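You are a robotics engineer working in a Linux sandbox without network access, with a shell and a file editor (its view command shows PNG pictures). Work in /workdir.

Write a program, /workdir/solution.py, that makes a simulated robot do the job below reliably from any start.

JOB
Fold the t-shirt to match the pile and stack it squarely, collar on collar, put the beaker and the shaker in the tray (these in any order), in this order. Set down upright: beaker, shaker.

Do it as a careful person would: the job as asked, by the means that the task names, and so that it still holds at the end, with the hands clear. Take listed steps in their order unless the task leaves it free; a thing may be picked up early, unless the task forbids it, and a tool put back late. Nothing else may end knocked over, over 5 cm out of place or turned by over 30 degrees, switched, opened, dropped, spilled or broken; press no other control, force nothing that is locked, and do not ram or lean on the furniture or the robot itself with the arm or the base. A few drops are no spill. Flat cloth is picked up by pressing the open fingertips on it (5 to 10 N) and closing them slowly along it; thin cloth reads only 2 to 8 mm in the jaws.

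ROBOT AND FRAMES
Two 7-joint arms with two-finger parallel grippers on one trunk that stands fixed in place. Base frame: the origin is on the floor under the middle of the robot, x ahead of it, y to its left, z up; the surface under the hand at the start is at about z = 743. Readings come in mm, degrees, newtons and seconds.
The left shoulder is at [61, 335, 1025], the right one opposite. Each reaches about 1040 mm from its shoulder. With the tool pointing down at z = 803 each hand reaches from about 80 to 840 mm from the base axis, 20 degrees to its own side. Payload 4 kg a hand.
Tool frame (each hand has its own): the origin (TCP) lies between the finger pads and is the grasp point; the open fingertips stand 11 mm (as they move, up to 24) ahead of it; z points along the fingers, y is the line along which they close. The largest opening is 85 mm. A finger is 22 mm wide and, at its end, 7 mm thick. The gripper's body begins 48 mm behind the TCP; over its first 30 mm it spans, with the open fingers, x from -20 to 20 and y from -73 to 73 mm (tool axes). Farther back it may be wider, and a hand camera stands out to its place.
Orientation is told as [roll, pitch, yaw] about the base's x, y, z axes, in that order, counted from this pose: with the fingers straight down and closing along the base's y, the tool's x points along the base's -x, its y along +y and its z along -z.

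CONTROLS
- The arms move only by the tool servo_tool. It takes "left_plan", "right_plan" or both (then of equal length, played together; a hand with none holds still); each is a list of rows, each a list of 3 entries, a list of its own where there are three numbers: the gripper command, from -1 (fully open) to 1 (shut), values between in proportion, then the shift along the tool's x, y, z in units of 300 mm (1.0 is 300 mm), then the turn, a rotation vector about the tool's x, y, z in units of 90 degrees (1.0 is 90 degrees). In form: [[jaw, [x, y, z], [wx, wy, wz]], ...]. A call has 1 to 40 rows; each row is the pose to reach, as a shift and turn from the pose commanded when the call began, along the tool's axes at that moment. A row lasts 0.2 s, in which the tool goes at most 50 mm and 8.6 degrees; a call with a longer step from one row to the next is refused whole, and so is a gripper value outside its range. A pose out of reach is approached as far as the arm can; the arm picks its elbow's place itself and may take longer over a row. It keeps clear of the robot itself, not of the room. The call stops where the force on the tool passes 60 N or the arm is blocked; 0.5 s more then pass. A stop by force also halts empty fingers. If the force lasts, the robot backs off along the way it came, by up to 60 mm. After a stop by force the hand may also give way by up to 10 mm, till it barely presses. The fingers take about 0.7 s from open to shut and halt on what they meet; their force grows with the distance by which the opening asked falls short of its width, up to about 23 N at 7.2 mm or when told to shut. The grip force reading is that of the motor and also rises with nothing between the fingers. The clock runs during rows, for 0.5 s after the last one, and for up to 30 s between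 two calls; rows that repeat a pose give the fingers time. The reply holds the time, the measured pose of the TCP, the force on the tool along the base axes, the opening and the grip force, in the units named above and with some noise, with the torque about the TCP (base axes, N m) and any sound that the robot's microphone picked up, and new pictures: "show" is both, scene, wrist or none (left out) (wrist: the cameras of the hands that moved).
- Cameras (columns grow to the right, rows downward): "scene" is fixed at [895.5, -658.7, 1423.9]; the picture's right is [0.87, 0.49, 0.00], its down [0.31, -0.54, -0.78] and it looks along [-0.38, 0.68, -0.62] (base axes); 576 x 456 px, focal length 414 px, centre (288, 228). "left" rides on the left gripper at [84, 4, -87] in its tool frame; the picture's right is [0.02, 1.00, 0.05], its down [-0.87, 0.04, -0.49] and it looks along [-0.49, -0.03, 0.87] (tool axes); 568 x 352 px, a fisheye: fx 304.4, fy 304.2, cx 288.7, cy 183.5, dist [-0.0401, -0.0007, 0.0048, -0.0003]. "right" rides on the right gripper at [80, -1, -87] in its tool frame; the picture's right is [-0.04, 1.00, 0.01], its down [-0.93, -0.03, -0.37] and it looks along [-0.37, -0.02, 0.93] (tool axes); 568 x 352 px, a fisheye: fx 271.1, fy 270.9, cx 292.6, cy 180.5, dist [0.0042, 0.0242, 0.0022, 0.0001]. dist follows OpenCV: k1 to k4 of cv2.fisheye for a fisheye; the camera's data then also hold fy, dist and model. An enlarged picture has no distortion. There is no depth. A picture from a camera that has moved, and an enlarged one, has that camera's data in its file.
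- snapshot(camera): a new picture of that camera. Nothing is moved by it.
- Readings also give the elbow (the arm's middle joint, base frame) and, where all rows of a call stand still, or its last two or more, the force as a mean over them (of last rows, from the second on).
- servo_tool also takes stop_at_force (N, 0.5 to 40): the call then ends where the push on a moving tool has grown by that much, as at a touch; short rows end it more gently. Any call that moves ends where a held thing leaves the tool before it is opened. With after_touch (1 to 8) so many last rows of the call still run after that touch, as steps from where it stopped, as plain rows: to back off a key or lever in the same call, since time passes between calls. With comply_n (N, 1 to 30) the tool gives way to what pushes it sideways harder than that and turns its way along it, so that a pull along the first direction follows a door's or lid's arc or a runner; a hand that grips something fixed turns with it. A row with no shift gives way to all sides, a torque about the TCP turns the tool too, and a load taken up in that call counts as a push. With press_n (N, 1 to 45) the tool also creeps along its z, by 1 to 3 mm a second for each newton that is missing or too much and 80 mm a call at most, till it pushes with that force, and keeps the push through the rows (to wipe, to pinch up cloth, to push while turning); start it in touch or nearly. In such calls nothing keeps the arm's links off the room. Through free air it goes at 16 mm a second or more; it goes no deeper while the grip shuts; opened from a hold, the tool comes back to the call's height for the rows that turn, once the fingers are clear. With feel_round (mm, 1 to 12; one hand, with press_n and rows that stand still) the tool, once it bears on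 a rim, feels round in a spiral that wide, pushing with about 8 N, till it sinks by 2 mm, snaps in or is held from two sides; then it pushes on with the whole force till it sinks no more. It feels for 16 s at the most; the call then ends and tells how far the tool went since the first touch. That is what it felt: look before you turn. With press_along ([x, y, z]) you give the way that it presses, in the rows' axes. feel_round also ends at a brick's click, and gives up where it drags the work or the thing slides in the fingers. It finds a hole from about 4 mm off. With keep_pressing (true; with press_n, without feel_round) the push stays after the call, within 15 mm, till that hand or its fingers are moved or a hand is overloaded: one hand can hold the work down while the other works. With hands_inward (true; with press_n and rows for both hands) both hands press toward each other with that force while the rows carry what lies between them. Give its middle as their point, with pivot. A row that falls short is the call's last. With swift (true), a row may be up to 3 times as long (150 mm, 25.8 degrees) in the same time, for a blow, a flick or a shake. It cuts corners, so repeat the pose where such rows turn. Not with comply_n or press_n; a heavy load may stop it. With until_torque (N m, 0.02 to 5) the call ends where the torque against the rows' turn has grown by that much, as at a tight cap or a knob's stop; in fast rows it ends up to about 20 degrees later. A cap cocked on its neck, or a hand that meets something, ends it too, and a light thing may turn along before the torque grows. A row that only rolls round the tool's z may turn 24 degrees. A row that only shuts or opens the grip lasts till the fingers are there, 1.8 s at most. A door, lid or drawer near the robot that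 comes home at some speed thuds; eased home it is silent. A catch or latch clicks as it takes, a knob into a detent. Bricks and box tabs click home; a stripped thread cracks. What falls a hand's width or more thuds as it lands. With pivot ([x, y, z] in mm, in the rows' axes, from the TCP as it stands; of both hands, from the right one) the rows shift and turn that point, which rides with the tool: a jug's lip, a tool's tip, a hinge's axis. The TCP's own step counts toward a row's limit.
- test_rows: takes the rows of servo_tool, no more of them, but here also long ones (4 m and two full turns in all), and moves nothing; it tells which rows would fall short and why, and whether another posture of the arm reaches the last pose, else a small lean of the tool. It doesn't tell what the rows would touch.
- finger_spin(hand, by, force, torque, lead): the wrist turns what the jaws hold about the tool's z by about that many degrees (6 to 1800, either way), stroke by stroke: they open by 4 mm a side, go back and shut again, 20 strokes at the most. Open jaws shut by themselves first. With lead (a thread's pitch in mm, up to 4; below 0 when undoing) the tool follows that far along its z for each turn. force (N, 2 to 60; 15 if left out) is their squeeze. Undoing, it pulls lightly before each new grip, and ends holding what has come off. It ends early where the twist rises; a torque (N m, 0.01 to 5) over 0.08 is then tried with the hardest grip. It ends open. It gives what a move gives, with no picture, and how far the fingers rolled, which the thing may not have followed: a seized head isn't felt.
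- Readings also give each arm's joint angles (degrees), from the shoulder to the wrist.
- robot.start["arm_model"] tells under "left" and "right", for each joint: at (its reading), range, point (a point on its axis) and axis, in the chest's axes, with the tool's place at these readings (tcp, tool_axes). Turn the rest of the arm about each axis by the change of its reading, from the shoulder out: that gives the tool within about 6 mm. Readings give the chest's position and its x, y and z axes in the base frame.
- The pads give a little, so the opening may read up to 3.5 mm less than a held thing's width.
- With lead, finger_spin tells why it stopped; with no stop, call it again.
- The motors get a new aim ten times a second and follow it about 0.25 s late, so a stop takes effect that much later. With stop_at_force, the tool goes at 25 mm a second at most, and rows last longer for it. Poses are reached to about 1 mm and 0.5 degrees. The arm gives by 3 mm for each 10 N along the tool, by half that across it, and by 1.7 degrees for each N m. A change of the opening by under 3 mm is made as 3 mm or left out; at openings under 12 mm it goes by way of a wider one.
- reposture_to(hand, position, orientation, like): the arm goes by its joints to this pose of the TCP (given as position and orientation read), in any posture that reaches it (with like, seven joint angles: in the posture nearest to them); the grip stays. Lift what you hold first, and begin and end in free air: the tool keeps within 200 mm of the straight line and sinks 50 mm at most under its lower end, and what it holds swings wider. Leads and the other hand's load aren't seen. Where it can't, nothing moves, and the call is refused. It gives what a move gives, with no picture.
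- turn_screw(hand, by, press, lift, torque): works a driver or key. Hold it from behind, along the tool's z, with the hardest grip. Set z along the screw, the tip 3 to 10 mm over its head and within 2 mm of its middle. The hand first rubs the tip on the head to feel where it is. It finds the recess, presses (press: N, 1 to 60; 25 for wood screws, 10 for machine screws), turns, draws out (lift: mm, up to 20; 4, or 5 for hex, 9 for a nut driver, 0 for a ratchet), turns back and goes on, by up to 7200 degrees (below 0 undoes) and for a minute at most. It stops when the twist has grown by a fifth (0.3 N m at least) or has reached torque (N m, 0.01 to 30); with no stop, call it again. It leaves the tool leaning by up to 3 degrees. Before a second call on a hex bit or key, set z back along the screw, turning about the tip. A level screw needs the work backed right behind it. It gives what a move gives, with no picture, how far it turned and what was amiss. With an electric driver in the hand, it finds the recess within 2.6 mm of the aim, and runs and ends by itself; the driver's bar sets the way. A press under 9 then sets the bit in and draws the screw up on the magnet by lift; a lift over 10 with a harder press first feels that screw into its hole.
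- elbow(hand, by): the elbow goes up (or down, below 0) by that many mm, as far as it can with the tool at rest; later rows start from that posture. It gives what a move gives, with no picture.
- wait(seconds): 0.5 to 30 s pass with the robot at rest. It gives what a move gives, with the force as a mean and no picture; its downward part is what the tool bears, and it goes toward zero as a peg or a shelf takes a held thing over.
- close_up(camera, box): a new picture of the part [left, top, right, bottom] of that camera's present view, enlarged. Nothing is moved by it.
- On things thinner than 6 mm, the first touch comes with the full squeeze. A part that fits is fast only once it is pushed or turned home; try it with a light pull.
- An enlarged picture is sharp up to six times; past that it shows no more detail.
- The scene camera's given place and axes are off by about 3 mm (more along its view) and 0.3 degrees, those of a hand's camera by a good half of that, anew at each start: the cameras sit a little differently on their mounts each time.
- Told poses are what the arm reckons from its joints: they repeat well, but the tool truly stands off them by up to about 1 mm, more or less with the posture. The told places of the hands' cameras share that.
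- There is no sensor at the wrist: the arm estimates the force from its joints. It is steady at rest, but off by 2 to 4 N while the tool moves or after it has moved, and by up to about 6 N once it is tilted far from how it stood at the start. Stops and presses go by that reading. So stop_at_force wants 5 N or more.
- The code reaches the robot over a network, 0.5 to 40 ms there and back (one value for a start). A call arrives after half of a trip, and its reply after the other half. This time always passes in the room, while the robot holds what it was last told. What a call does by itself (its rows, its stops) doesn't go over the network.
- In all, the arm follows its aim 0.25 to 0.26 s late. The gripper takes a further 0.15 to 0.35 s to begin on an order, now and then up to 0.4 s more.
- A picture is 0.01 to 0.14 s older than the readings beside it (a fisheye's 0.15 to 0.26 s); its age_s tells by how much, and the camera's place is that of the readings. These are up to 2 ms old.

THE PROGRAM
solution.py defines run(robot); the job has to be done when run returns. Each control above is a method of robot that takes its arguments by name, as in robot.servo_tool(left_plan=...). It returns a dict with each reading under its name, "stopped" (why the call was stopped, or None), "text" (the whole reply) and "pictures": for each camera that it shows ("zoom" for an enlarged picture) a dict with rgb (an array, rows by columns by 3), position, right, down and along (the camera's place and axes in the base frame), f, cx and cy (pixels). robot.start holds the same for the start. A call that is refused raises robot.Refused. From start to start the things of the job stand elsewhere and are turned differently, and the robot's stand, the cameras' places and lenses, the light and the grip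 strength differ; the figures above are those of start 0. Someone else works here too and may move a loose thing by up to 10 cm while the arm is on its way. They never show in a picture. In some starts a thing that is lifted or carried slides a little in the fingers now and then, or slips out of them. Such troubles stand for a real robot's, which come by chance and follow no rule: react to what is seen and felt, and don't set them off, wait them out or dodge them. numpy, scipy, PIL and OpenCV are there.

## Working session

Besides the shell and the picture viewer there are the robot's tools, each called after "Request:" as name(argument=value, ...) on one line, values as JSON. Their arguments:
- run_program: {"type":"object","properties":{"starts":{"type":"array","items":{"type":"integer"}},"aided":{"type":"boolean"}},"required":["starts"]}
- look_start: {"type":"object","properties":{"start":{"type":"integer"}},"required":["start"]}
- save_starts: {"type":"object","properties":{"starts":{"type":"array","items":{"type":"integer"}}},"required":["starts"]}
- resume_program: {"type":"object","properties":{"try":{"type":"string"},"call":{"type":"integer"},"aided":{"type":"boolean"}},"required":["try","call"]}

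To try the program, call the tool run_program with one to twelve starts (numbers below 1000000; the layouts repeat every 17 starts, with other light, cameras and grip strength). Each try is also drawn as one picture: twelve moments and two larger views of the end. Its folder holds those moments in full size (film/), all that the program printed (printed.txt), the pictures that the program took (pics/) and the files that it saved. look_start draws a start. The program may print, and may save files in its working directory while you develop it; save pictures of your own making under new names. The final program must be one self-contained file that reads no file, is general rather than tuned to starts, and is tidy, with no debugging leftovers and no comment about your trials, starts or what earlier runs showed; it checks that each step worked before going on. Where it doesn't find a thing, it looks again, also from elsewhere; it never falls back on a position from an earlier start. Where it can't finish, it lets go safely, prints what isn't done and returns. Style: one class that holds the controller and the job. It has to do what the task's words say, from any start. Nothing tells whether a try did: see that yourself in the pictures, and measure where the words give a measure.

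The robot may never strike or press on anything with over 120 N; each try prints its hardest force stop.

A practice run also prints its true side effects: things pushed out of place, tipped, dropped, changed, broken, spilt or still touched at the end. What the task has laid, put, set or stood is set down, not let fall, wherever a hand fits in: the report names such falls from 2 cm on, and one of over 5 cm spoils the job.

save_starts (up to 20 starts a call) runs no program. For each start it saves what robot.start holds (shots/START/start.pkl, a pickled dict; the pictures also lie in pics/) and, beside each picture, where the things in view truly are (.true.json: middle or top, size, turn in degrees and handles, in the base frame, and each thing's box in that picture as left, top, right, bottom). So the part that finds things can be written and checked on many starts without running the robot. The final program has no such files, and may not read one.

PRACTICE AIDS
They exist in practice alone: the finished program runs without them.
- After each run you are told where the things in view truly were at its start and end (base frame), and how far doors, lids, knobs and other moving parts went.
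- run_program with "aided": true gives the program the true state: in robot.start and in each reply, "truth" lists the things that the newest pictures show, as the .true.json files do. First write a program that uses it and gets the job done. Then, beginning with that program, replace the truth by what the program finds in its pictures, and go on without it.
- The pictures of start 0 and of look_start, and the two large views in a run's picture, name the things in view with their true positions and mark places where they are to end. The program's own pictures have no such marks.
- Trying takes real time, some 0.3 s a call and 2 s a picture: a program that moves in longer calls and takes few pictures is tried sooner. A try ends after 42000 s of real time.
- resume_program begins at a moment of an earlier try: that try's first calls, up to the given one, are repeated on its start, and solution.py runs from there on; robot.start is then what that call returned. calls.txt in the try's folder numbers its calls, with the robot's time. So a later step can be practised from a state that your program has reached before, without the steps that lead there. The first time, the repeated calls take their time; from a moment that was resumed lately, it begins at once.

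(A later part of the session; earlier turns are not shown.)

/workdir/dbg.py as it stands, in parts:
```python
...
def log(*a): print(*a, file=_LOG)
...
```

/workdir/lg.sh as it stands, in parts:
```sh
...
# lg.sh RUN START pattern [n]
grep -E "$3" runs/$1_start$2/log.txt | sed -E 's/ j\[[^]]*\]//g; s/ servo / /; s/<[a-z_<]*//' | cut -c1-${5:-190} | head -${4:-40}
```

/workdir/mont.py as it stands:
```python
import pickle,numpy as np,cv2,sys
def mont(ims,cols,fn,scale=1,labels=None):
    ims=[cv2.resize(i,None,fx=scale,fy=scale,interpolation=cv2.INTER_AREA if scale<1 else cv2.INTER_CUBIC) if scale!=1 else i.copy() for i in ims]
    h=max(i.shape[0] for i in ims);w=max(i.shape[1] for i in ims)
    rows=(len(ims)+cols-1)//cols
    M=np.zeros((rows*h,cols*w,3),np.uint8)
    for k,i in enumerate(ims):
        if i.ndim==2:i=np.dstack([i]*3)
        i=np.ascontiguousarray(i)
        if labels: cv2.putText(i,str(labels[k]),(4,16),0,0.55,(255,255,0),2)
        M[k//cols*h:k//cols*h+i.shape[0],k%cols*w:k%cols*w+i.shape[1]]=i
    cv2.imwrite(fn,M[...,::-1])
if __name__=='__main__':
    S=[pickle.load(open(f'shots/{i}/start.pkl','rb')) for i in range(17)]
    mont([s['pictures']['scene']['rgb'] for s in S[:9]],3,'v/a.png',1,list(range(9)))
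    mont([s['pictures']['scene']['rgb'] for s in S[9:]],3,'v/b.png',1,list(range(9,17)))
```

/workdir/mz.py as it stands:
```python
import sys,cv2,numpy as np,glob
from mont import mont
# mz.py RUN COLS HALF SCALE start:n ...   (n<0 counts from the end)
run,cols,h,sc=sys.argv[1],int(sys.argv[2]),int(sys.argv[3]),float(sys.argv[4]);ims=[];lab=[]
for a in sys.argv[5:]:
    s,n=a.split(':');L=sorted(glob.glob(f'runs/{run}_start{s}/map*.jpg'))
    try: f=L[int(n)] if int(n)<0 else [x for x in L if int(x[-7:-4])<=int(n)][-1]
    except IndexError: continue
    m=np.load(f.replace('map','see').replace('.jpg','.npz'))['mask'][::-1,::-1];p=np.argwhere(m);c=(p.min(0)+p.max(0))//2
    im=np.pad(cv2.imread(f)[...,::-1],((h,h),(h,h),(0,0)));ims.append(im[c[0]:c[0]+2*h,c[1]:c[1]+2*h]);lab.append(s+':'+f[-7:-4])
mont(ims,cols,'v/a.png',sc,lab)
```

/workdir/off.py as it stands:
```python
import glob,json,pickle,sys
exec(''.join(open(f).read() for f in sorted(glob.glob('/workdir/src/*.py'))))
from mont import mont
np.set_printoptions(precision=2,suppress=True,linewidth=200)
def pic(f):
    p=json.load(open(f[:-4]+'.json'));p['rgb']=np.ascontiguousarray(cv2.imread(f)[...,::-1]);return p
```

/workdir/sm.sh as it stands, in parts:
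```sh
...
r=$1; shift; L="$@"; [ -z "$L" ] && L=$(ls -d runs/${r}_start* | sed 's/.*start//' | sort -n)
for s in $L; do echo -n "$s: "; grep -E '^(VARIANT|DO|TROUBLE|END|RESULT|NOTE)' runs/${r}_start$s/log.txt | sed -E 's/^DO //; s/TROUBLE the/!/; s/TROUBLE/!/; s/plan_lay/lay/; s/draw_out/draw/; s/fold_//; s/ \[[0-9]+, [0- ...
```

View /workdir/v/a.png

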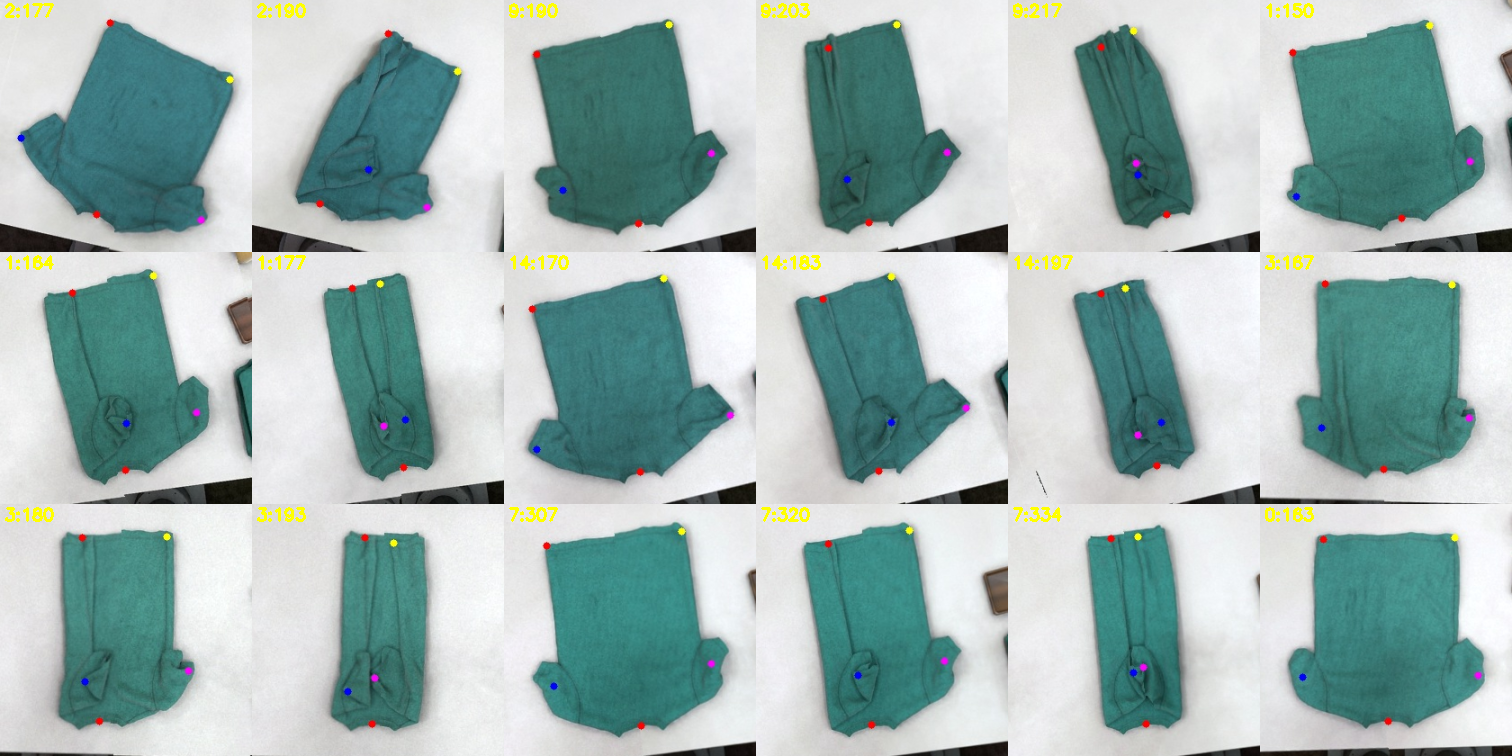

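```bash
cd /workdir && for s in 0 7 10; do echo == $s; grep -B9 -A12 -m1 "did not get to its place" runs/015_start$s/log.txt | grep -E "carry_cup|CUP|TROUBLE" | sed -E 's/ j\[[^]]*\]//g; s/<[a-z_<]*//' | cut -c1-230; grep -E "^CUP" runs/015_start$s/log.txt | head -12 | tr '\n' ' '; echo; done; ls runs/015_start7; grep -n "go_home" runs/015_start3/log.txt | tail -8 | cut -c1-300
```

```text
== 0
#81 servo take_cup w110 t149.4 R[649,-28] h44.0 [27,30,0] g85.1 F[ 2.  -0.3  2.4]
#82 servo take_cup w112 t152.8 R[649,-28] h44.8 [28,30,0] g52.0 F[ 2.9 -0.1  2.5]
#83 servo set_gap w113 t153.6 R[649,-28] h44.8 [28,30,0] g52.0 F[3.  0.  2.5]
#84 servo carry_cup w114 t155.0 R[650,-29] h80.6 [27,30,0] g52.0 F[ 1.7 -0.5 -1.1]
#85 servo carry_cup w118 t158.9 R[846,-220] h79.8 [38,30,0] g0.0 F[1.8 0.3 2.2] STOP stopped in row 15 (right hand): the held thing left the tool; the commanded pose is now the measured one
#86 wait rest w118 t159.9 L[415,331] h519.6 [0,30,0] g85.1 F[ 0.7 -1.  -0.3] R[846,-220] h80.0 [38,30,0] g0.0 F[1.7 0.4 2.7]
#87 servo carry_cup w120 t162.0 R[846,-221] h149.9 [38,30,0] g0.0 F[ 2.  -1.1  2.2]
TROUBLE the shaker did not get to its place
CUP beaker ('[0,1]', '1') 0 CUP shaker ('[0,21]', '-9') 0 CUP shaker ('[1,3]', '-4') 0 CUP shaker ('[1,0]', '-4') 0 CUP shaker ('[3,1]', '-3') 0 
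== 7
#36 servo take_cup w45 t61.5 R[451,283] h27.7 [88,15,0] g84.9 F[-1.6  0.1  0.7]
#37 servo take_cup w47 t64.5 R[451,282] h28.9 [87,15,0] g59.5 F[-1.6  0.3  1.5]
#38 servo set_gap w48 t65.3 R[451,282] h28.9 [87,15,0] g59.5 F[-1.3  0.8  2.6]
#39 servo carry_cup w49 t66.4 R[451,282] h62.9 [88,15,0] g59.5 F[-1.3 -0.5 -1.5]
#40 servo carry_cup w51 t69.2 R[468,105] h63.1 [82,15,0] g5.9 F[-1.5 -0.8 -1.6] STOP stopped in row 9 (right hand): the held thing left the tool; the commanded pose is now the measured one
#41 wait rest w52 t70.2 L[333,339] h520.1 [0,30,0] g85.2 F[-1.5  1.8  0.2] R[468,105] h62.7 [82,15,0] g5.9 F[-1.6 -0.9 -1. ]
#42 servo carry_cup w54 t71.8 R[468,105] h150.6 [82,15,0] g5.6 F[-0.2  0.3 -1.8]
TROUBLE the beaker did not get to its place
CUP beaker ('[-4,19]', '5') 86
#50 servo travel w63 t84.7 R[448,88] h100.7 [47,16,0] g84.9 F[-0.8 -1.  -0.1]
CUP beaker ('[1,0]', '1') 0 CUP beaker ('[1,1]', '1') 0 CUP beaker ('[-4,19]', '5') 86 CUP beaker ('[-5,20]', '5') 86 CUP beaker ('[-5,19]', '4') 86 CUP beaker ('[-3,23]', '6') 86 CUP beaker ('[-4,20]', '5') 86 CUP beaker ('[-5,19]', '5') 86 CUP beaker ('[-5,20]', '5') 86 CUP beaker ('[-5,19]', '4') 86 CUP beaker ('[-5,20]', '5') 86 CUP beaker ('[-5,20]', '4') 86 
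== 10
#50 servo take_cup w70 t88.5 R[560,427] h42.4 [57,45,0] g85.1 F[-1.   1.  -0.6]
#51 servo take_cup w75 t91.6 R[562,428] h45.9 [56,45,0] g50.4 F[-1.  -0.4 -1.4]
#52 servo set_gap w75 t92.3 R[561,428] h45.9 [56,45,0] g50.4 F[-1.1 -0.2 -1.5]
#53 servo carry_cup w76 t93.7 R[561,427] h82.9 [57,45,0] g50.4 F[-1.2  1.2 -4.1]
#54 servo carry_cup w83 t101.4 R[705,2] h83.2 [8,45,0] g0.0 F[ 0.3  1.  -0.3] STOP stopped in row 37 (right hand): the held thing left the tool; the commanded pose is now the measured one
#55 wait rest w83 t102.4 L[430,336] h520.2 [0,30,0] g85.1 F[-0.8  0.3 -1.9] R[705,2] h83.2 [8,45,0] g0.0 F[ 0.4  1.1 -0.4]
#56 servo carry_cup w84 t103.8 R[705,1] h149.8 [8,45,0] g0.0 F[-2.3 -0.3 -2.8]
TROUBLE the shaker did not get to its place
CUP shaker ('[2,-15]', '16') 89
#64 servo travel w92 t114.2 R[764,42] h102.5 [28,30,0] g84.8 F[-2.5  0.4 -1.1]
CUP beaker ('[-1,-4]', '1') 0 CUP shaker ('[0,0]', '-4') 0 CUP shaker ('[2,-15]', '16') 89 CUP shaker ('[2,-14]', '16') 89 CUP shaker ('[3,-15]', '16') 89 CUP shaker ('[3,-16]', '17') 89 CUP shaker ('[2,-20]', '17') 89 CUP shaker ('[3,-19]', '18') 89 CUP shaker ('[2,-21]', '17') 89 CUP shaker ('[2,-20]', '18') 89 CUP shaker ('[0,-20]', '16') 89 CUP shaker ('[1,-20]', '18') 89 
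calls.txt
film
film.png
log.txt
map240.jpg
map249.jpg
map265.jpg
map280.jpg
map293.jpg
map307.jpg
map320.jpg
map334.jpg
map348.jpg
map366.jpg
meta.pkl
pics
printed.txt
see240.npz
see249.npz
see265.npz
see280.npz
see293.npz
see307.npz
see320.npz
see334.npz
see348.npz
see366.npz
solution.py
46:#40 servo travel<go_home<take_stock w57 t78.1 L[408,328] h519.7 [0,30,0] g85.0 F[-1.4 -1.2  0.1] j[-1,-15,0,82,0,83,0] R[394,-334] h521.7 [0,30,0] g85.0 F[-0.3 -0.6  0.8] j[-46,-19,-22,82,-18,87,20]
73:#64 servo travel<go_home<take_stock w94 t127.8 L[408,328] h519.7 [0,30,0] g85.0 F[-1.5 -2.2  1.1] j[-1,-15,0,82,0,83,0] R[395,-330] h521.5 [0,30,0] g83.6 F[ 0.5 -0.8  0.9] j[-76,-25,-32,82,-33,94,34]
83:#72 servo travel<go_home<draw_out w102 t135.6 R[392,-332] h519.4 [0,30,0] g83.6 F[ 0.9 -1.  -0.3] j[-35,-18,-17,83,-14,85,14]
313:#208 servo travel<go_home<fold_and_stack w3006 t453.1 L[408,327] h520.1 [0,30,0] g84.7 F[-2.3 -1.   1.8] j[16,-15,9,82,6,83,-6]
334:#222 servo travel<go_home<fold_and_stack w3431 t494.2 L[406,327] h517.6 [0,30,0] g84.7 F[-0.9 -1.2  0.1] j[36,-18,20,84,14,84,-14]
383:#261 servo travel<go_home<take_stock w3481 t551.1 L[408,327] h519.9 [0,30,0] g84.7 F[-0.5  0.   0.1] j[36,-17,20,82,14,85,-14] R[392,-330] h516.8 [0,30,0] g85.0 F[ 1.6 -0.2  0. ] j[-112,-37,-29,84,-54,115,58]
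408:#281 servo travel<go_home<take_stock w3496 t567.0 L[408,328] h519.8 [0,30,0] g84.7 F[-2.3 -1.4  1.1] j[36,-18,20,83,13,84,-13] R[394,-330] h520.1 [0,30,0] g85.0 F[ 0.6 -0.4  0. ] j[-113,-37,-30,82,-54,116,57]
436:    s.persist(s.fill_tray,3); s.go_home(*HANDS)
```

```bash
cd /workdir && for s in 5 9; do echo == $s; grep -B3 -A3 -m1 "held thing left" runs/014_start$s/log.txt | sed -E 's/ j\[[^]]*\]//g; s/<[a-z_<]*//' | cut -c1-200;  grep -E "^CUP" runs/014_start$s/log.txt | head -8 | tr '\n' ' '; done; grep -E "snaps|close|THERE" runs/015_start7/log.txt | sed -n 9,22p | cut -c1-60; grep -E "snaps|close|THERE" runs/015_start10/log.txt | sed -n 12,24p | cut -c1-60; cat pz.py; grep -c "held thing left" runs/01[345]_start*/log.txt | grep -v ':0'
```

```text
== 5
#31 servo take_cup w125 t53.9 R[712,240] h33.9 [41,30,0] g47.1 F[ 0.6 -1.2  1.9]
#32 servo set_gap w126 t54.6 R[712,240] h33.9 [41,30,0] g47.1 F[ 0.5 -1.2  1.9]
#33 servo carry_cup w133 t55.5 R[712,240] h46.9 [41,30,0] g46.7 F[ 1.8 -2.2  0.4]
#34 servo carry_cup w142 t62.5 R[793,-384] h78.7 [-14,30,0] g0.0 F[ 1.6 -2.3  1.4] STOP stopped in row 32 (right hand): the held thing left the tool; the commanded pose is now the measured one
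#35 servo carry_cup w145 t65.3 R[793,-381] h78.1 [-14,30,0] g69.2 F[ 0.4 -2.6  2.3]
#36 wait rest w145 t66.3 L[520,329] h519.8 [0,30,0] g85.1 F[-1.1  0.7  0.9] R[793,-381] h78.0 [-14,30,0] g69.2 F[ 0.5 -2.7  2.1]
#37 servo carry_cup w146 t67.7 R[793,-380] h149.3 [-14,30,0] g69.2 F[ 1.9 -1.3  0.8]
CUP shaker ('[4,-2]', '-3') 0 CUP shaker None 0 CUP shaker None 0 CUP shaker None 0 CUP shaker None 0 CUP shaker None 0 CUP shaker None 0 CUP shaker None 0 == 9
#238 servo take_cup w3747 t493.1 R[795,-640] h29.7 [-23,15,0] g50.0 F[0.3 1.9 0.7]
#239 servo set_gap w3748 t493.8 R[795,-640] h29.7 [-23,15,0] g50.0 F[0.2 1.9 0.8]
#240 servo carry_cup w3749 t494.7 R[794,-640] h49.1 [-23,15,0] g50.0 F[ 0.1 -0.9 -1.4]
#241 servo carry_cup w3751 t496.7 R[790,-543] h70.1 [-47,15,0] g0.0 F[ 0.2  1.1 -0.2] STOP stopped in row 5 (right hand): the held thing left the tool; the commanded pose is now the measured one
#242 servo carry_cup w3753 t498.8 R[791,-544] h71.6 [-47,16,0] g72.0 F[-0.7  1.1 -0.1]
#243 wait rest w3754 t499.8 L[326,342] h520.3 [0,30,0] g85.3 F[-0.1 -0.2 -0.4] R[791,-544] h71.6 [-47,16,0] g72.0 F[-0.6  1.1 -0.2]
#244 servo carry_cup w3755 t501.1 R[790,-544] h150.3 [-47,16,0] g72.0 F[ 1.7  0.4 -1.3]
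CUP shaker ('[-1,1]', '-3') 0 CUP beaker ('[0,0]', '1') 0 CUP beaker ('[2,0]', '1') 0 CUP shaker ('[1,-1]', '-2') 0 #29 close look<cup_is_there<cup_is_there w37
THERE False
#32 close look<sight_cup<take_cup w40
#35 close look<cup_is_there<cup_is_there w43
THERE True
#45 snaps look<take_stock<clear_the_table w57
#46 snaps look<take_stock<clear_the_table w57
#49 close look<sight_cup<take_cup w62
#52 close look<cup_is_there<cup_is_there w64
THERE False
#55 close look<sight_cup<take_cup w66
#58 close look<cup_is_there<cup_is_there w69
THERE False
#62 close look<sight_cup<take_cup w73
#43 snaps look<take_stock<clear_the_table w59
#46 close look<sight_cup<take_cup w63
#49 close look<cup_is_there<cup_is_there w65
THERE True
#59 snaps look<take_stock<clear_the_table w87
#60 snaps look<take_stock<clear_the_table w88
#63 close look<sight_cup<take_cup w91
#66 close look<cup_is_there<cup_is_there w93
THERE False
#69 close look<sight_cup<take_cup w95
#72 close look<cup_is_there<cup_is_there w98
THERE False
#80 close look<sight_cup<take_cup w108
import sys,cv2,glob,pickle,numpy as np
from mont import mont
# pz.py RUN COLS SCALE start:call ... : the robot's own pictures by call number
run,cols,sc=sys.argv[1],int(sys.argv[2]),float(sys.argv[3]);ims=[];lab=[]
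for a in sys.argv[4:]:
    s,n=a.split(':');d=f'runs/{run}_start{s}'
    M=pickle.load(open(d+'/meta.pkl','rb'));P=[p for p in sorted(glob.glob(d+'/pics/*.png')) if '/000_' not in p]
    k=[i for i,m in enumerate(M) if m['n']==int(n)][0]
    ims.append(cv2.imread(P[k])[...,::-1]);lab.append(a)
mont(ims,cols,'v/a.png',sc,lab)
runs/014_start2/log.txt:1
runs/014_start5/log.txt:1
runs/014_start8/log.txt:1
runs/014_start9/log.txt:1
runs/015_start0/log.txt:1
runs/015_start10/log.txt:2
runs/015_start7/log.txt:1
```

```bash
cd /workdir && grep -h "held thing left" runs/014_start[28]/log.txt runs/015_start10/log.txt | sed -E 's/ j\[[^]]*\]//g' | cut -c1-200; python pz.py 015 4 0.6 7:32 7:35 7:49 7:52 10:46 10:49 10:63 10:66
```

```text
#159 servo open_out<draw_out<spread w3090 t339.0 L[681,391] h167.4 [-13,10,0] g2.4 F[ 0.4  1.7 -0.8] R[628,-28] h154.9 [9,10,0] g0.0 F[-2.2  0.4 -1.5] STOP stopped in row 5 (right hand): the held thin
#223 servo open_out<draw_out<spread w3490 t504.8 L[409,456] h134.6 [-6,7,0] g2.5 F[1.1 0.3 0. ] R[462,14] h119.6 [17,7,0] g0.0 F[-1.4 -0.4 -1.5] STOP stopped in row 4 (right hand): the held thing left
#54 servo carry_cup<bring_cup<clear_the_table w83 t101.4 R[705,2] h83.2 [8,45,0] g0.0 F[ 0.3  1.  -0.3] STOP stopped in row 37 (right hand): the held thing left the tool; the commanded pose is now the
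#92 servo set_gap<take_cup<carry_cup w121 t154.5 R[774,31] h55.0 [27,31,0] g0.0 F[-2.  -0.4 -0.2] STOP stopped in row 1 (right hand): the held thing left the tool; the commanded pose is now the measur
```

View /workdir/v/a.png

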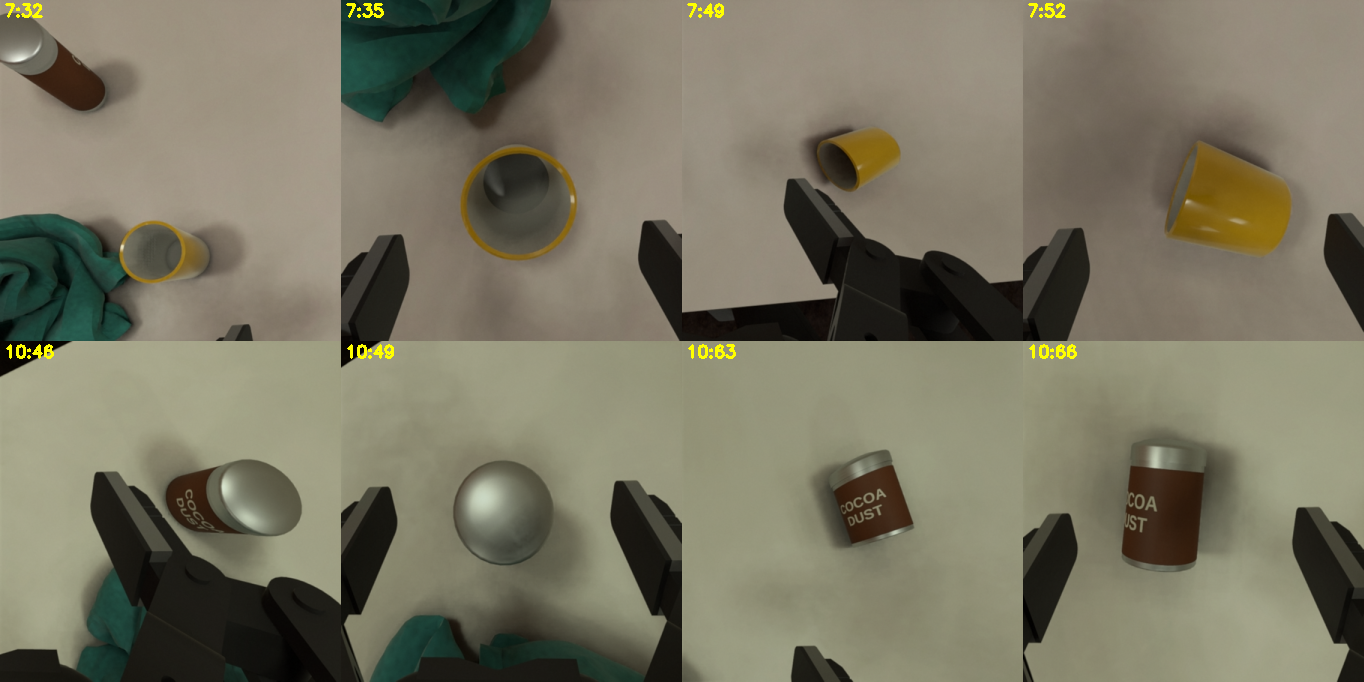

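```bash
cd /workdir && cat > t7.py <<'E'
from off import *
ims=[];lab=[]
for d in sorted(glob.glob('runs/01[45]_start*')):
    M=pickle.load(open(d+'/meta.pkl','rb'));P=[p for p in sorted(glob.glob(d+'/pics/*.png')) if '/000_' not in p]
    k=[i for i,m in enumerate(M) if 'find_tray' in m['who']]
    if k:
        p=pic(P[k[-1]]); ims.append(p['rgb']); lab.append(d[5:])
mont(ims,6,'v/a.png',0.42,lab)
E
python t7.py; python - <<'E'
import json,glob
t=json.load(open(glob.glob('/workdir/shots/3/pics/*scene.true.json')[0]))
for x in (t if isinstance(t,list) else t['things']):
    if x['name'] in('tray','shaker','beaker'): print(x)
E
```

```text
{'name': 'beaker', 'centre': [641.0, 331.0, 772.0], 'size': [58.0, 57.0, 58.0], 'yaw': 57.0, 'tilt': 0, 'foot_top_z': [743.0, 802.0], 'box': [388, 150, 409, 173]}
{'name': 'tray', 'top': [661.0, -432.0, 748.0], 'size': [156.0, 85.0], 'yaw': -72.0}
{'name': 'shaker', 'centre': [621.0, 55.0, 780.0], 'size': [51.0, 51.0, 74.0], 'yaw': -51.0, 'tilt': 0, 'foot_top_z': [743.0, 817.0], 'box': [336, 202, 356, 228]}
```

View /workdir/v/a.png

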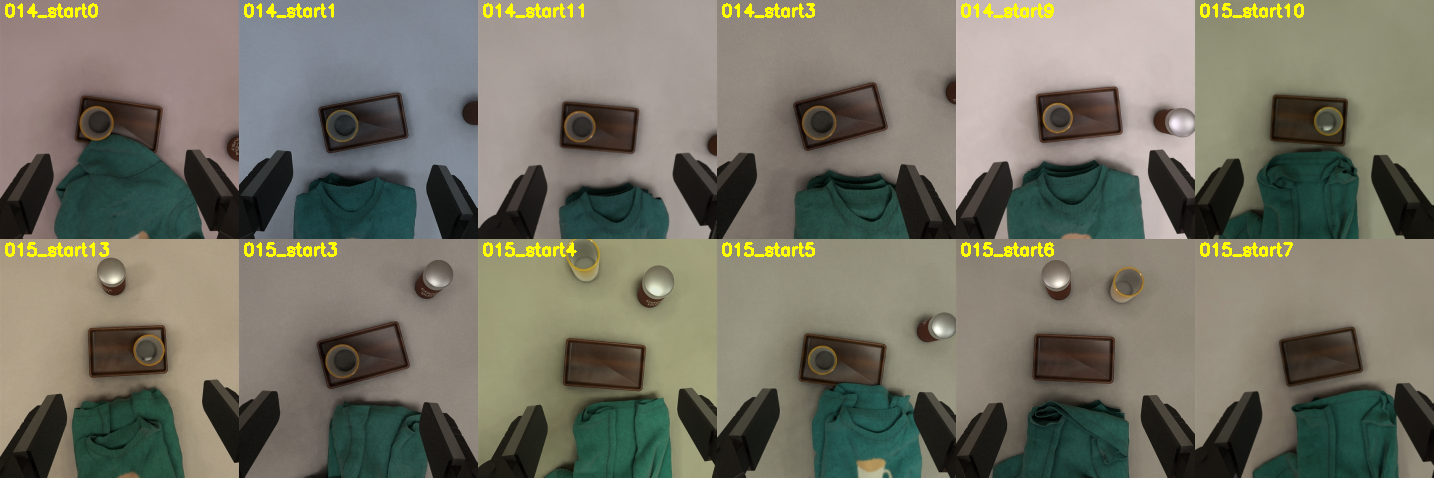

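```bash
cd /workdir && cat > t7.py <<'E'
from off import *
ims=[];lab=[]
L=[]
for d in ['runs/015_start3','runs/015_start4','runs/015_start13','runs/014_start1','runs/014_start9']:
    M=pickle.load(open(d+'/meta.pkl','rb'));P=[p for p in sorted(glob.glob(d+'/pics/*.png')) if '/000_' not in p]
    L.append((d,P[[i for i,m in enumerate(M) if 'find_tray' in m['who']][-1]]))
d='runs/015_start10';M=pickle.load(open(d+'/meta.pkl','rb'));P=[p for p in sorted(glob.glob(d+'/pics/*.png')) if '/000_' not in p]
L.append((d,P[[i for i,m in enumerate(M) if m['n']==63][0]]))
for d,f in L:
    rgb=cv2.GaussianBlur(pic(f)['rgb'].astype(np.float32),(0,0),1.5);w=np.median(rgb[:250].reshape(-1,3),0);n=(rgb+2)/(w+2)
    a=np.log(n[...,1]/n[...,0])
    ims.append(cv2.applyColorMap(np.clip(-a*255,0,255).astype(np.uint8),cv2.COLORMAP_JET)[...,::-1]);lab.append(d[5:])
mont(ims,6,'v/a.png',0.42,lab)
E
python t7.py
```

```text
(no output)
```

View /workdir/v/a.png

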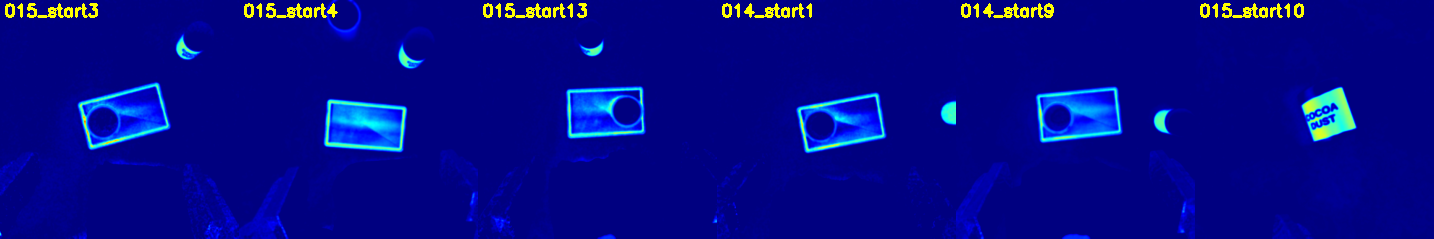

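```bash
cd /workdir && cat t6.py; grep -A9 -m1 "DO fold_over 177" runs/015_start2/log.txt | sed -E 's/ F\[[^]]*\]//g; s/<[a-z_<]*//' | cut -c1-220; for s in 1 3; do grep -A9 -m1 "S 0 -1" runs/015_start$s/log.txt | grep -E "pinch|follow" | tail -3| sed -E 's/<[a-z_<]*//' | cut -c1-260; done
```

```text
# dry run of the cloth steps in all layouts against a fake robot that is always where it is told
from off import *
import time
class R:
    Refused=Exception
r=R(); r.start=pickle.load(open('shots/3/start.pkl','rb'))
def poly(P): return cv2.fillPoly(np.zeros(MAP_SHAPE,np.uint8),[np.rint(to_cells(P)[:,::-1]).astype(np.int32)],1)>0
def I(v): return str(np.rint(np.asarray(v, float)).astype(int).tolist()).replace(' ', '')
class J(Job):
    SHOULDER=SHOULDER; SLACK=5; FLING=1; WIPE=0.06; STAIR=15; DEEP=17
    def play(s,rows,**o):
        for h,p in rows.items():
            q=np.vstack([s.at[h],p]); assert np.linalg.norm(np.diff(q[:,:3],axis=0),axis=1).max()<(150 if o.get('swift') else 50)
            e=s.ease(h,np.array(p)).min()
            if e<-3: print(' ease',h,round(e,1),sys._getframe(2).f_code.co_name,end='')
            s.at[h]=p[-1].copy()
    def reposture(s,h,g): s.at[h]=changed(g,gap=s.at[h][GAP])
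    def gap(s,h): return 3
    def report(s,t): print('TROUBLE',t,end='')
    def follow(s,P):
        print(' |',sys._getframe(2).f_code.co_name[-5:],*[h[0]+I(P[h][0,3:5])+I(P[h][-1,3:5]) for h in sorted(P)],end=''); Job.follow(s,P)
    def see_shirt(s,*a,**k):
        m=seq.pop(0); s.places['shirt']=m
        return dict(mask=m,outline=outline(m),printed=m&False)
    def find_pile(s): pass
    def see_folded(s,*a): pass
def layout(n):
    T={}
    for f in glob.glob(f'shots/{n}/pics/*.true.json'):
        for t in json.load(open(f))['things']: T[t['name']]=t
    p=T['folded teal t-shirt']; j=J(r); j.ahead=heading(p['yaw']+90); j.along=left_of(j.ahead); c=np.array(p['centre'][:2])
    j.origin=np.array([(c@j.ahead-135)/j.ahead[0],0]); j.ends=[-700,580]; j.table=j.on_table(GRID)[...,0]>0
    m=(np.abs(turned(GRID-c,-bearing(j.ahead)))<[114,95]).all(-1); j.places=dict(pile=m,tray=m,shirt=m); j.pile=dict(centre=c,axis=j.ahead,length=230,width=189,mask=m); j.pile_height=39
    return j
if __name__=='__main__':
  for n in map(int,sys.argv[1:]):
    j=layout(n); a=bearing(j.ahead); neck=j.spot(45,max(j.lane()[0]+263,0)); print(n,end='')
    put=lambda P:poly(neck+turned(P,a))
    seq=[poly(j.spot(290,-180)+turned(EDGE,a+90)),put(EDGE),put(np.clip(EDGE,[0,-300],[500,95])),put(np.clip(EDGE,[0,-95],[500,95])),put(np.clip(EDGE,[0,-95],[224,95]))]
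    t=time.time()
    try: j.fold_and_stack()
    except Trouble as e: print(e,end='')
    print(f' {time.time()-t:.0f}s')
DO fold_over 177
#178 repos reposture w2990 t399.1 R[862,79] h169.7 [-1,45,0] g84.8 j[37,68,3,31,31,48,-51]
  REFUSED reposture_to ['reposture', 'pinch', 'carry_cloth'] it found no way there; nothing moved
#179 servo travel w2991 t400.5 L[628,266] h61.5 [-21,0,0] g32.0 j[2,49,-9,76,8,56,9] R[861,79] h68.8 [-1,45,0] g31.6 j[37,74,5,36,36,38,-60]
#180 servo pinch w2999 t402.4 L[626,265] h5.3 [-21,0,0] g32.0 j[2,53,-8,78,8,49,8] R[861,78] h14.0 [-1,45,0] g31.6 j[38,78,8,36,36,35,-64]
      shirt [[878,79,741],[751,-186,741],[439,-122,735],[620,278,733]] neck[450,110,734] open0.91 top31
#181 servo pinch w3030 t405.5 L[627,264] h2.3 [-21,0,0] g2.8 j[3,54,-8,79,8,48,8] R[878,79] h9.9 [-1,46,0] g2.8 j[37,82,6,28,35,38,-61]
      shirt [[891,80,743],[769,-184,737],[455,-122,736],[616,268,734]] neck[464,115,732] open0.89 top31
#182 servo follow w3075 t408.8 L[539,20] h22.1 [-21,30,0] g2.8 j[47,44,13,114,-5,-6,-14] R[831,6] h9.2 [-21,37,0] g2.8 j[36,79,8,29,28,54,-70]
      shirt [[845,2,740],[770,-181,737],[455,-122,736],[530,24,748]] neck[460,113,732] open0.65 top47
#112 servo pinch w1255 t239.3 L[818,-51] h14.4 [23,45,0] g25.6 F[-2.7  1.3  1.4] j[37,83,-23,26,71,64,-88] R[514,-100] h13.2 [2,30,0] g25.6 F[-0.3 -1.1  0.4] j[66,46,41,124,55,-13,-96]
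#113 servo pinch w1433 t250.7 L[832,-46] h8.7 [22,45,0] g4.4 F[-5.3  1.6  6.8] j[37,86,-23,20,70,64,-84] R[520,-98] h6.6 [2,30,1] g2.7 F[-1.4 -0.7  9. ] j[65,48,41,123,54,-14,-95]
#114 servo follow w1544 t258.4 L[425,212] h4.2 [82,0,0] g2.7 F[ 2.8 -0.3  2.5] j[-2,40,-28,117,35,31,-134] R[470,-86] h6.8 [113,0,0] g2.7 F[0.1 0.3 2.6] j[4,52,-44,99,47,49,43]
#114 servo pinch w1199 t235.5 L[727,-158] h12.7 [8,30,0] g25.5 F[-0.4 -0.4  0.8] j[42,78,-16,26,45,63,-68] R[435,-117] h12.0 [-13,30,0] g26.2 F[-0.1 -0.7  1.6] j[62,40,18,130,96,15,-158]
#115 servo pinch w1341 t243.0 L[735,-157] h6.4 [8,30,0] g3.1 F[-1.  -1.3  8.1] j[42,80,-16,23,44,63,-66] R[440,-117] h7.6 [-14,30,1] g5.2 F[ 0.1 -0.3 10.2] j[60,40,16,130,102,17,-164]
#116 servo follow w1474 t252.5 L[414,146] h4.6 [78,0,0] g2.8 F[1.2 0.2 0.8] j[24,37,-5,115,6,28,-111] R[408,-153] h6.9 [97,0,0] g2.8 F[ 0.6 -0.1  2.3] j[3,42,-34,115,40,35,32]
```

```bash
cd /workdir && python mz.py 015 6 150 0.8 1:109 1:122 2:113 2:126 3:111 3:124 5:127 5:140 7:280 7:293 13:107 13:120 0:121 0:135 0:149 4:121 4:135 13:148
```

```text
(no output)
```

View /workdir/v/a.png

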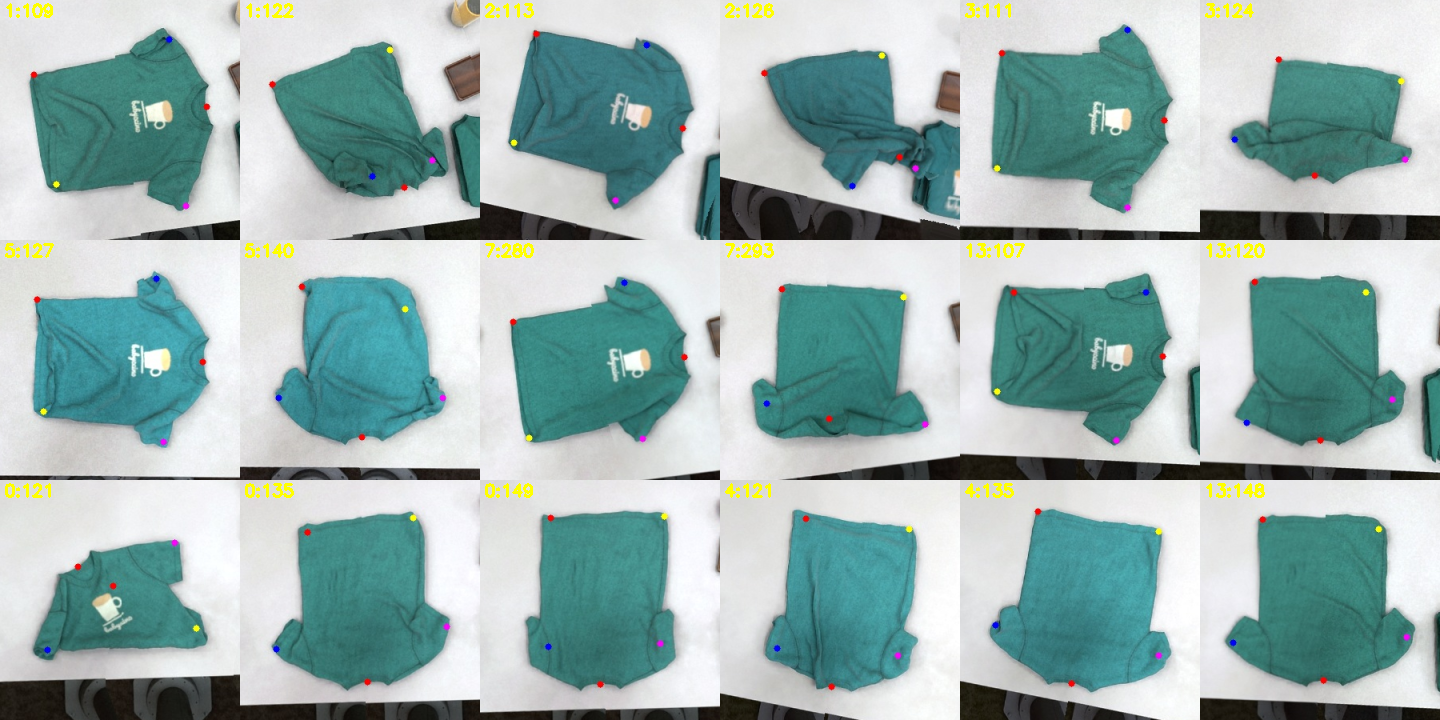

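```bash
cd /workdir && for s in 1 2 3; do grep -A24 -m1 "S 0 -1" runs/015_start$s/log.txt | grep -A14 follow | grep -vE "wait|close" | sed -E 's/ j\[[^]]*\]//g; s/<[a-z_<]*//' | cut -c1-170 | head -9; done; python pz.py 015 3 0.8 1:115 2:119 3:117 1:116 2:120 3:118
```

```text
#114 servo follow w1544 t258.4 L[425,212] h4.2 [82,0,0] g2.7 F[ 2.8 -0.3  2.5] R[470,-86] h6.8 [113,0,0] g2.7 F[0.1 0.3 2.6]
      shirt [[781,256,745],[809,-42,758],[522,-95,744],[458,281,754]] neck[488,59,753] open0.82 top48
#115 snaps let_go w1545
      shirt [[781,256,745],[809,-42,758],[522,-95,744],[458,281,754]] neck[488,59,754] open0.82 top49
#116 snaps let_go w1547
      shirt [[781,256,745],[809,-42,758],[522,-95,744],[458,281,754]] neck[488,59,755] open0.82 top50
#117 servo set_gap w1571 t260.4 L[426,211] h3.4 [82,0,1] g44.7 F[ 0.2  0.3 -1.7] R[470,-86] h6.4 [113,0,0] g44.3 F[-0.7  0.   0.1]
      shirt [[781,256,745],[809,-42,758],[523,-94,744],[476,277,754]] neck[481,58,749] open0.82 top50
#118 servo let_go w1598 t262.6 L[431,278] h60.2 [82,0,1] g44.7 F[ 0.5  0.7 -1.3] R[494,-147] h62.2 [113,0,0] g44.7 F[-0.7  0.   0. ]
#118 servo follow w1603 t260.9 L[493,147] h4.7 [82,0,1] g3.6 F[3.3 0.8 2.7] R[428,-147] h5.8 [83,0,0] g2.0 F[-0.2  0.9  2.4]
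      shirt [[842,71,732],[778,-211,743],[467,-217,732],[565,146,756]] neck[485,-19,770] open0.83 top59
#119 snaps let_go w1604
#120 snaps let_go w1606
      shirt [[842,71,732],[778,-211,743],[467,-217,732],[565,146,756]] neck[485,-19,769] open0.83 top59
#121 servo set_gap w1643 t263.6 L[493,147] h4.2 [82,0,1] g45.2 F[ 2.6  1.2 -0.1] R[427,-147] h6.5 [83,0,0] g45.2 F[ 0.4  0.2 -0.5]
      shirt [[842,71,732],[777,-211,743],[470,-221,732],[581,149,753]] neck[506,-23,759] open0.8 top59
#122 servo let_go w1658 t265.1 L[520,200] h60.6 [81,-1,1] g45.2 F[-1.7 -8.7 -2. ] R[431,-208] h62.6 [84,0,0] g45.6 F[ 1.4  9.1 -1.2]
      shirt [[840,70,738],[766,-212,743],[452,-244,753],[594,204,749]] neck[513,-13,815] open0.76 top103
#116 servo follow w1474 t252.5 L[414,146] h4.6 [78,0,0] g2.8 F[1.2 0.2 0.8] R[408,-153] h6.9 [97,0,0] g2.8 F[ 0.6 -0.1  2.3]
      shirt [[779,123,745],[745,-184,752],[431,-220,760],[484,186,744]] neck[434,-3,778] open0.85 top59
#117 snaps let_go w1475
      shirt [[779,123,745],[745,-184,752],[431,-220,760],[484,186,744]] neck[435,-3,777] open0.85 top59
#118 snaps let_go w1477
      shirt [[779,123,745],[745,-184,752],[431,-220,760],[484,186,744]] neck[434,-3,778] open0.85 top59
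#119 servo set_gap w1492 t253.9 L[414,147] h4.7 [78,0,0] g44.8 F[1.  0.2 0. ] R[408,-153] h6.8 [96,0,0] g45.1 F[0.5 0.1 1.1]
      shirt [[779,123,745],[745,-184,752],[438,-219,762],[487,187,744]] neck[385,-6,757] open0.87 top44
#120 servo let_go w1512 t255.4 L[431,210] h62.1 [78,0,0] g44.8 F[ 1.2 -4.7 -0.6] R[423,-217] h64.3 [97,0,0] g45.1 F[0.8 2.  0.7]
```

View /workdir/v/a.png

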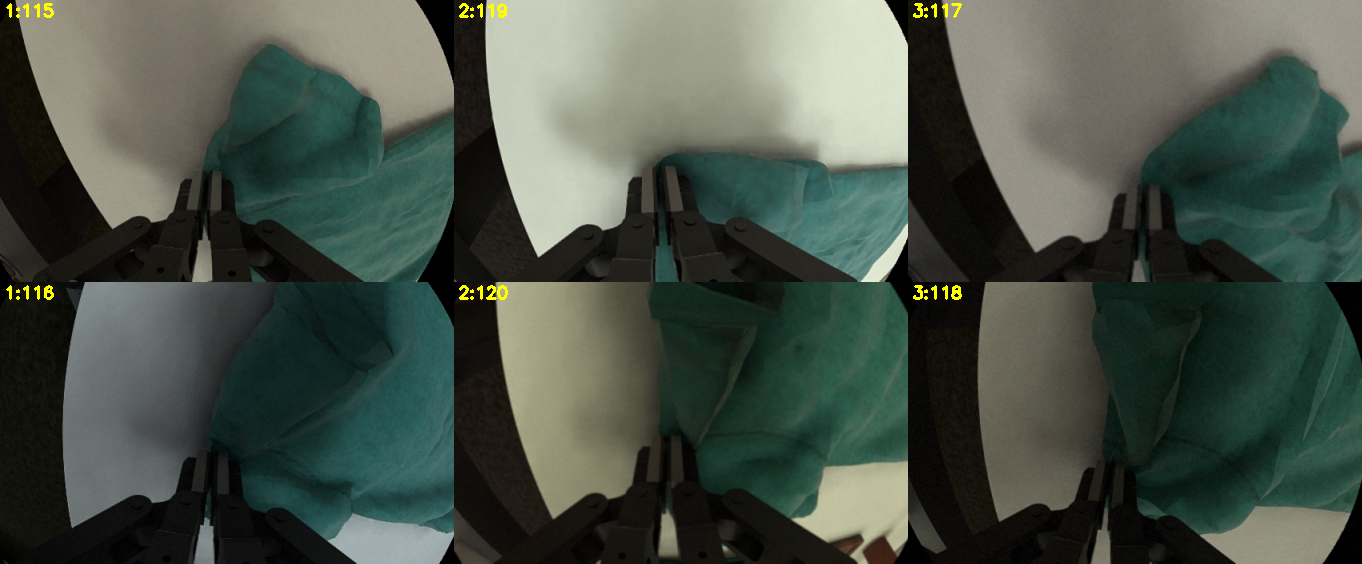

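```bash
cd /workdir && cat > sn.py <<'E'
import re,sys,glob,numpy as np
# per carry: pinch duration, slide, gaps, lean; forces after the stroke
P=re.compile(r'([LR])\[(-?\d+),(-?\d+)\] h(\S+) \[(-?\d+),(-?\d+),(-?\d+)\] g(\S+) F\[([^\]]*)\]')
def hands(l): return {m[0]:(np.array([float(m[1]),float(m[2])]),float(m[3]),int(m[4]),int(m[5]),float(m[7]),np.array(m[8].split(),float)) for m in P.findall(l)}
T=lambda l:float(re.search(r' t(\d\S+)',l).group(1))
rows=[]
for f in sorted(glob.glob(f'runs/{sys.argv[1]}_start*/log.txt')):
    L=open(f).read().split('\n');do='';pin=[]
    for l in L:
        if l.startswith('DO'): do=l[3:].replace('plan_','').replace('fold_','');pin=[]
        if ' servo pinch<carry' in l: pin.append(l)
        if ' servo let_go<let_go<carry' in l and len(pin)>1:
            a,b,c=hands(pin[0]),hands(pin[1]),hands(l)
            F=max(np.linalg.norm(v[5][:2]) for v in c.values())
            rows.append((F,f.split('start')[1][:-8]+' '+do[:22]+f' F{F:.1f} dt{T(pin[1])-T(pin[0]):.1f} '+' '.join(f'{h} l{b[h][3]} s{np.linalg.norm(a[h][0]-b[h][0]):.0f} g{b[h][4]} h{b[h][1]-11*np.sin(np.radians(b[h][3])):.0f}' for h in b),max(b[h][3] for h in b),T(pin[1])-T(pin[0])))
rows.sort(reverse=True)
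for r in rows[:int(sys.argv[2])]: print(r[1])
for l in sorted({r[2] for r in rows}): print(l,[round(r[3]) for r in rows if r[2]==l][:30])
E
python sn.py 015 12
```

```text
10 lay 290 0.4 S 0 -1 F13.1 dt7.6 L l38 s13 g2.9 h1 R l46 s11 g2.0 h2
2 lay 113 0.77 S 0 -1 F9.2 dt11.4 L l46 s18 g3.6 h2 R l38 s8 g2.4 h2
3 lay 111 0.73 S 0 -1 F4.9 dt7.5 L l30 s8 g3.1 h1 R l30 s5 g5.2 h2
0 lay 265 0.64 S 90 1 F4.0 dt7.4 L l0 s1 g4.3 h1 R l0 s2 g4.3 h2
2 lay 98 0.43 H 90 -1 F3.6 dt7.4 L l0 s1 g4.0 h2 R l0 s3 g4.4 h4
6 lay 149 0.48 S 0 1 F3.2 dt4.7 L l0 s2 g2.5 h2 R l0 s1 g2.5 h2
6 across 204 F3.1 dt4.1 L l31 s10 g3.5 h3 R l8 s3 g3.2 h2
2 over 177 F3.0 dt3.1 L l0 s1 g2.8 h2 R l46 s17 g2.8 h2
6 stack 222 [233,193,90] F2.9 dt7.7 L l7 s2 g6.8 h7 R l0 s2 g5.5 h6
5 lay 140 0.43 H 0 1 F2.8 dt9.0 L l46 s19 g1.6 h2 R l23 s7 g2.3 h2
6 lay 163 0.69 S 0 1 F2.8 dt7.1 L l0 s3 g2.8 h2 R l0 s1 g2.8 h3
4 lay 107 0.4 H 0 -1 F2.8 dt7.3 L l1 s3 g2.9 h2 R l23 s5 g3.6 h2
0 [7, 7, 5, 7, 7, 7, 7, 8, 7, 7, 8, 7, 8, 7, 7, 8, 7, 7, 7, 8, 3, 3, 7, 7, 7, 8, 7]
1 [7, 7, 7, 7]
7 [8, 7, 4, 8, 8, 7]
8 [3, 7, 7, 8, 3, 8, 7, 7, 11]
15 [3, 3, 4, 8, 7, 8]
22 [11]
23 [7, 7, 7, 3, 3, 3, 7, 7, 7, 7, 4, 7, 8, 3]
30 [8, 7, 6, 8, 8, 7, 7]
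31 [4, 7, 8]
38 [8, 7, 8, 11, 7]
45 [11]
46 [8, 11, 3, 9, 8, 7]
```

```bash
cd /workdir && grep -A28 -m1 "DO fold_over 307" runs/015_start7/log.txt | grep -E "pinch<|follow|let_go|close" | sed -E 's/ j\[[^]]*\]//g; s/<[a-z_<]*//' | cut -c1-150 | head -12; cat > pc.py <<'E'
import sys,cv2,glob,pickle,numpy as np
from mont import mont
# pc.py RUN COLS SIZE start:call ... : robot's pictures cropped to the cloth
run,cols,S=sys.argv[1],int(sys.argv[2]),int(sys.argv[3]);ims=[];lab=[]
for a in sys.argv[4:]:
    s,n=a.split(':');d=f'runs/{run}_start{s}'
    M=pickle.load(open(d+'/meta.pkl','rb'));P=[p for p in sorted(glob.glob(d+'/pics/*.png')) if '/000_' not in p]
    k=[i for i,m in enumerate(M) if m['n']<=int(n)][-1]
    im=cv2.imread(P[k])[...,::-1];f=im.astype(float)+2;m=(f[...,1]/f[...,0]>1.5).astype(np.uint8)
    _,l,st,ce=cv2.connectedComponentsWithStats(m);j=1+np.argmax(st[1:,4]/(60+np.linalg.norm(ce[1:]-284,axis=1)));x,y,w,h=st[j,:4];r=max(w,h)//2+12
    im=np.pad(im,((r,r),(r,r),(0,0)))[y+h//2:y+h//2+2*r,x+w//2:x+w//2+2*r]
    ims.append(np.clip(cv2.resize(im,(S,S),interpolation=cv2.INTER_CUBIC)*1.5,0,255).astype(np.uint8));lab.append(a)
mont(ims,cols,'v/a.png',1,lab)
E
python pc.py 015 4 370 7:312 7:313 7:320 7:334 7:348 13:162 13:176 13:190
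```

```text
#308 repos reposture w2047 t535.9 L[728,242] h170.1 [9,0,0] g85.2 F[ 1.6 -1.   0.9]
#309 servo travel w2048 t538.0 L[727,243] h60.0 [9,0,0] g32.5 F[ 0.8  0.5 -1.3] R[455,267] h62.0 [9,15,0] g31.9 F[-2.2 -0.6 -0.2]
#310 servo pinch w2057 t539.3 L[727,242] h7.0 [8,0,0] g32.5 F[ 0.3  0.7 -0.2] R[456,267] h10.7 [9,15,0] g31.9 F[-1.6 -0.5  0.4]
#311 servo pinch w2095 t542.0 L[730,240] h2.2 [8,0,-1] g2.8 F[-0.3 -1.2  7.3] R[460,267] h6.1 [8,15,0] g2.8 F[-2.3 -1.4  7.4]
#312 servo follow w2156 t545.1 L[738,161] h6.4 [8,0,0] g2.8 F[1.3 2.3 1.9] R[483,54] h12.9 [9,0,0] g2.5 F[-1.5  1.8  0.2]
#313 snaps let_go w2158
#314 snaps let_go w2159
#315 servo set_gap w2185 t546.7 L[738,161] h6.1 [9,0,0] g45.0 F[1.3 2.  1.1] R[483,55] h13.3 [9,0,0] g45.6 F[-1.4  1.4  0.2]
#316 servo let_go w2198 t548.1 L[744,116] h65.9 [9,2,-1] g45.0 F[2.1 1.  0.4] R[489,10] h72.9 [9,0,0] g45.6 F[-1.4 -1.  -0.7]
#319 close look w2201
#320 close look w2201
#321 repos reposture w2204 t556.2 L[773,-22] h169.3 [8,23,0] g84.9 F[-1.4 -0.2  0.1]
```

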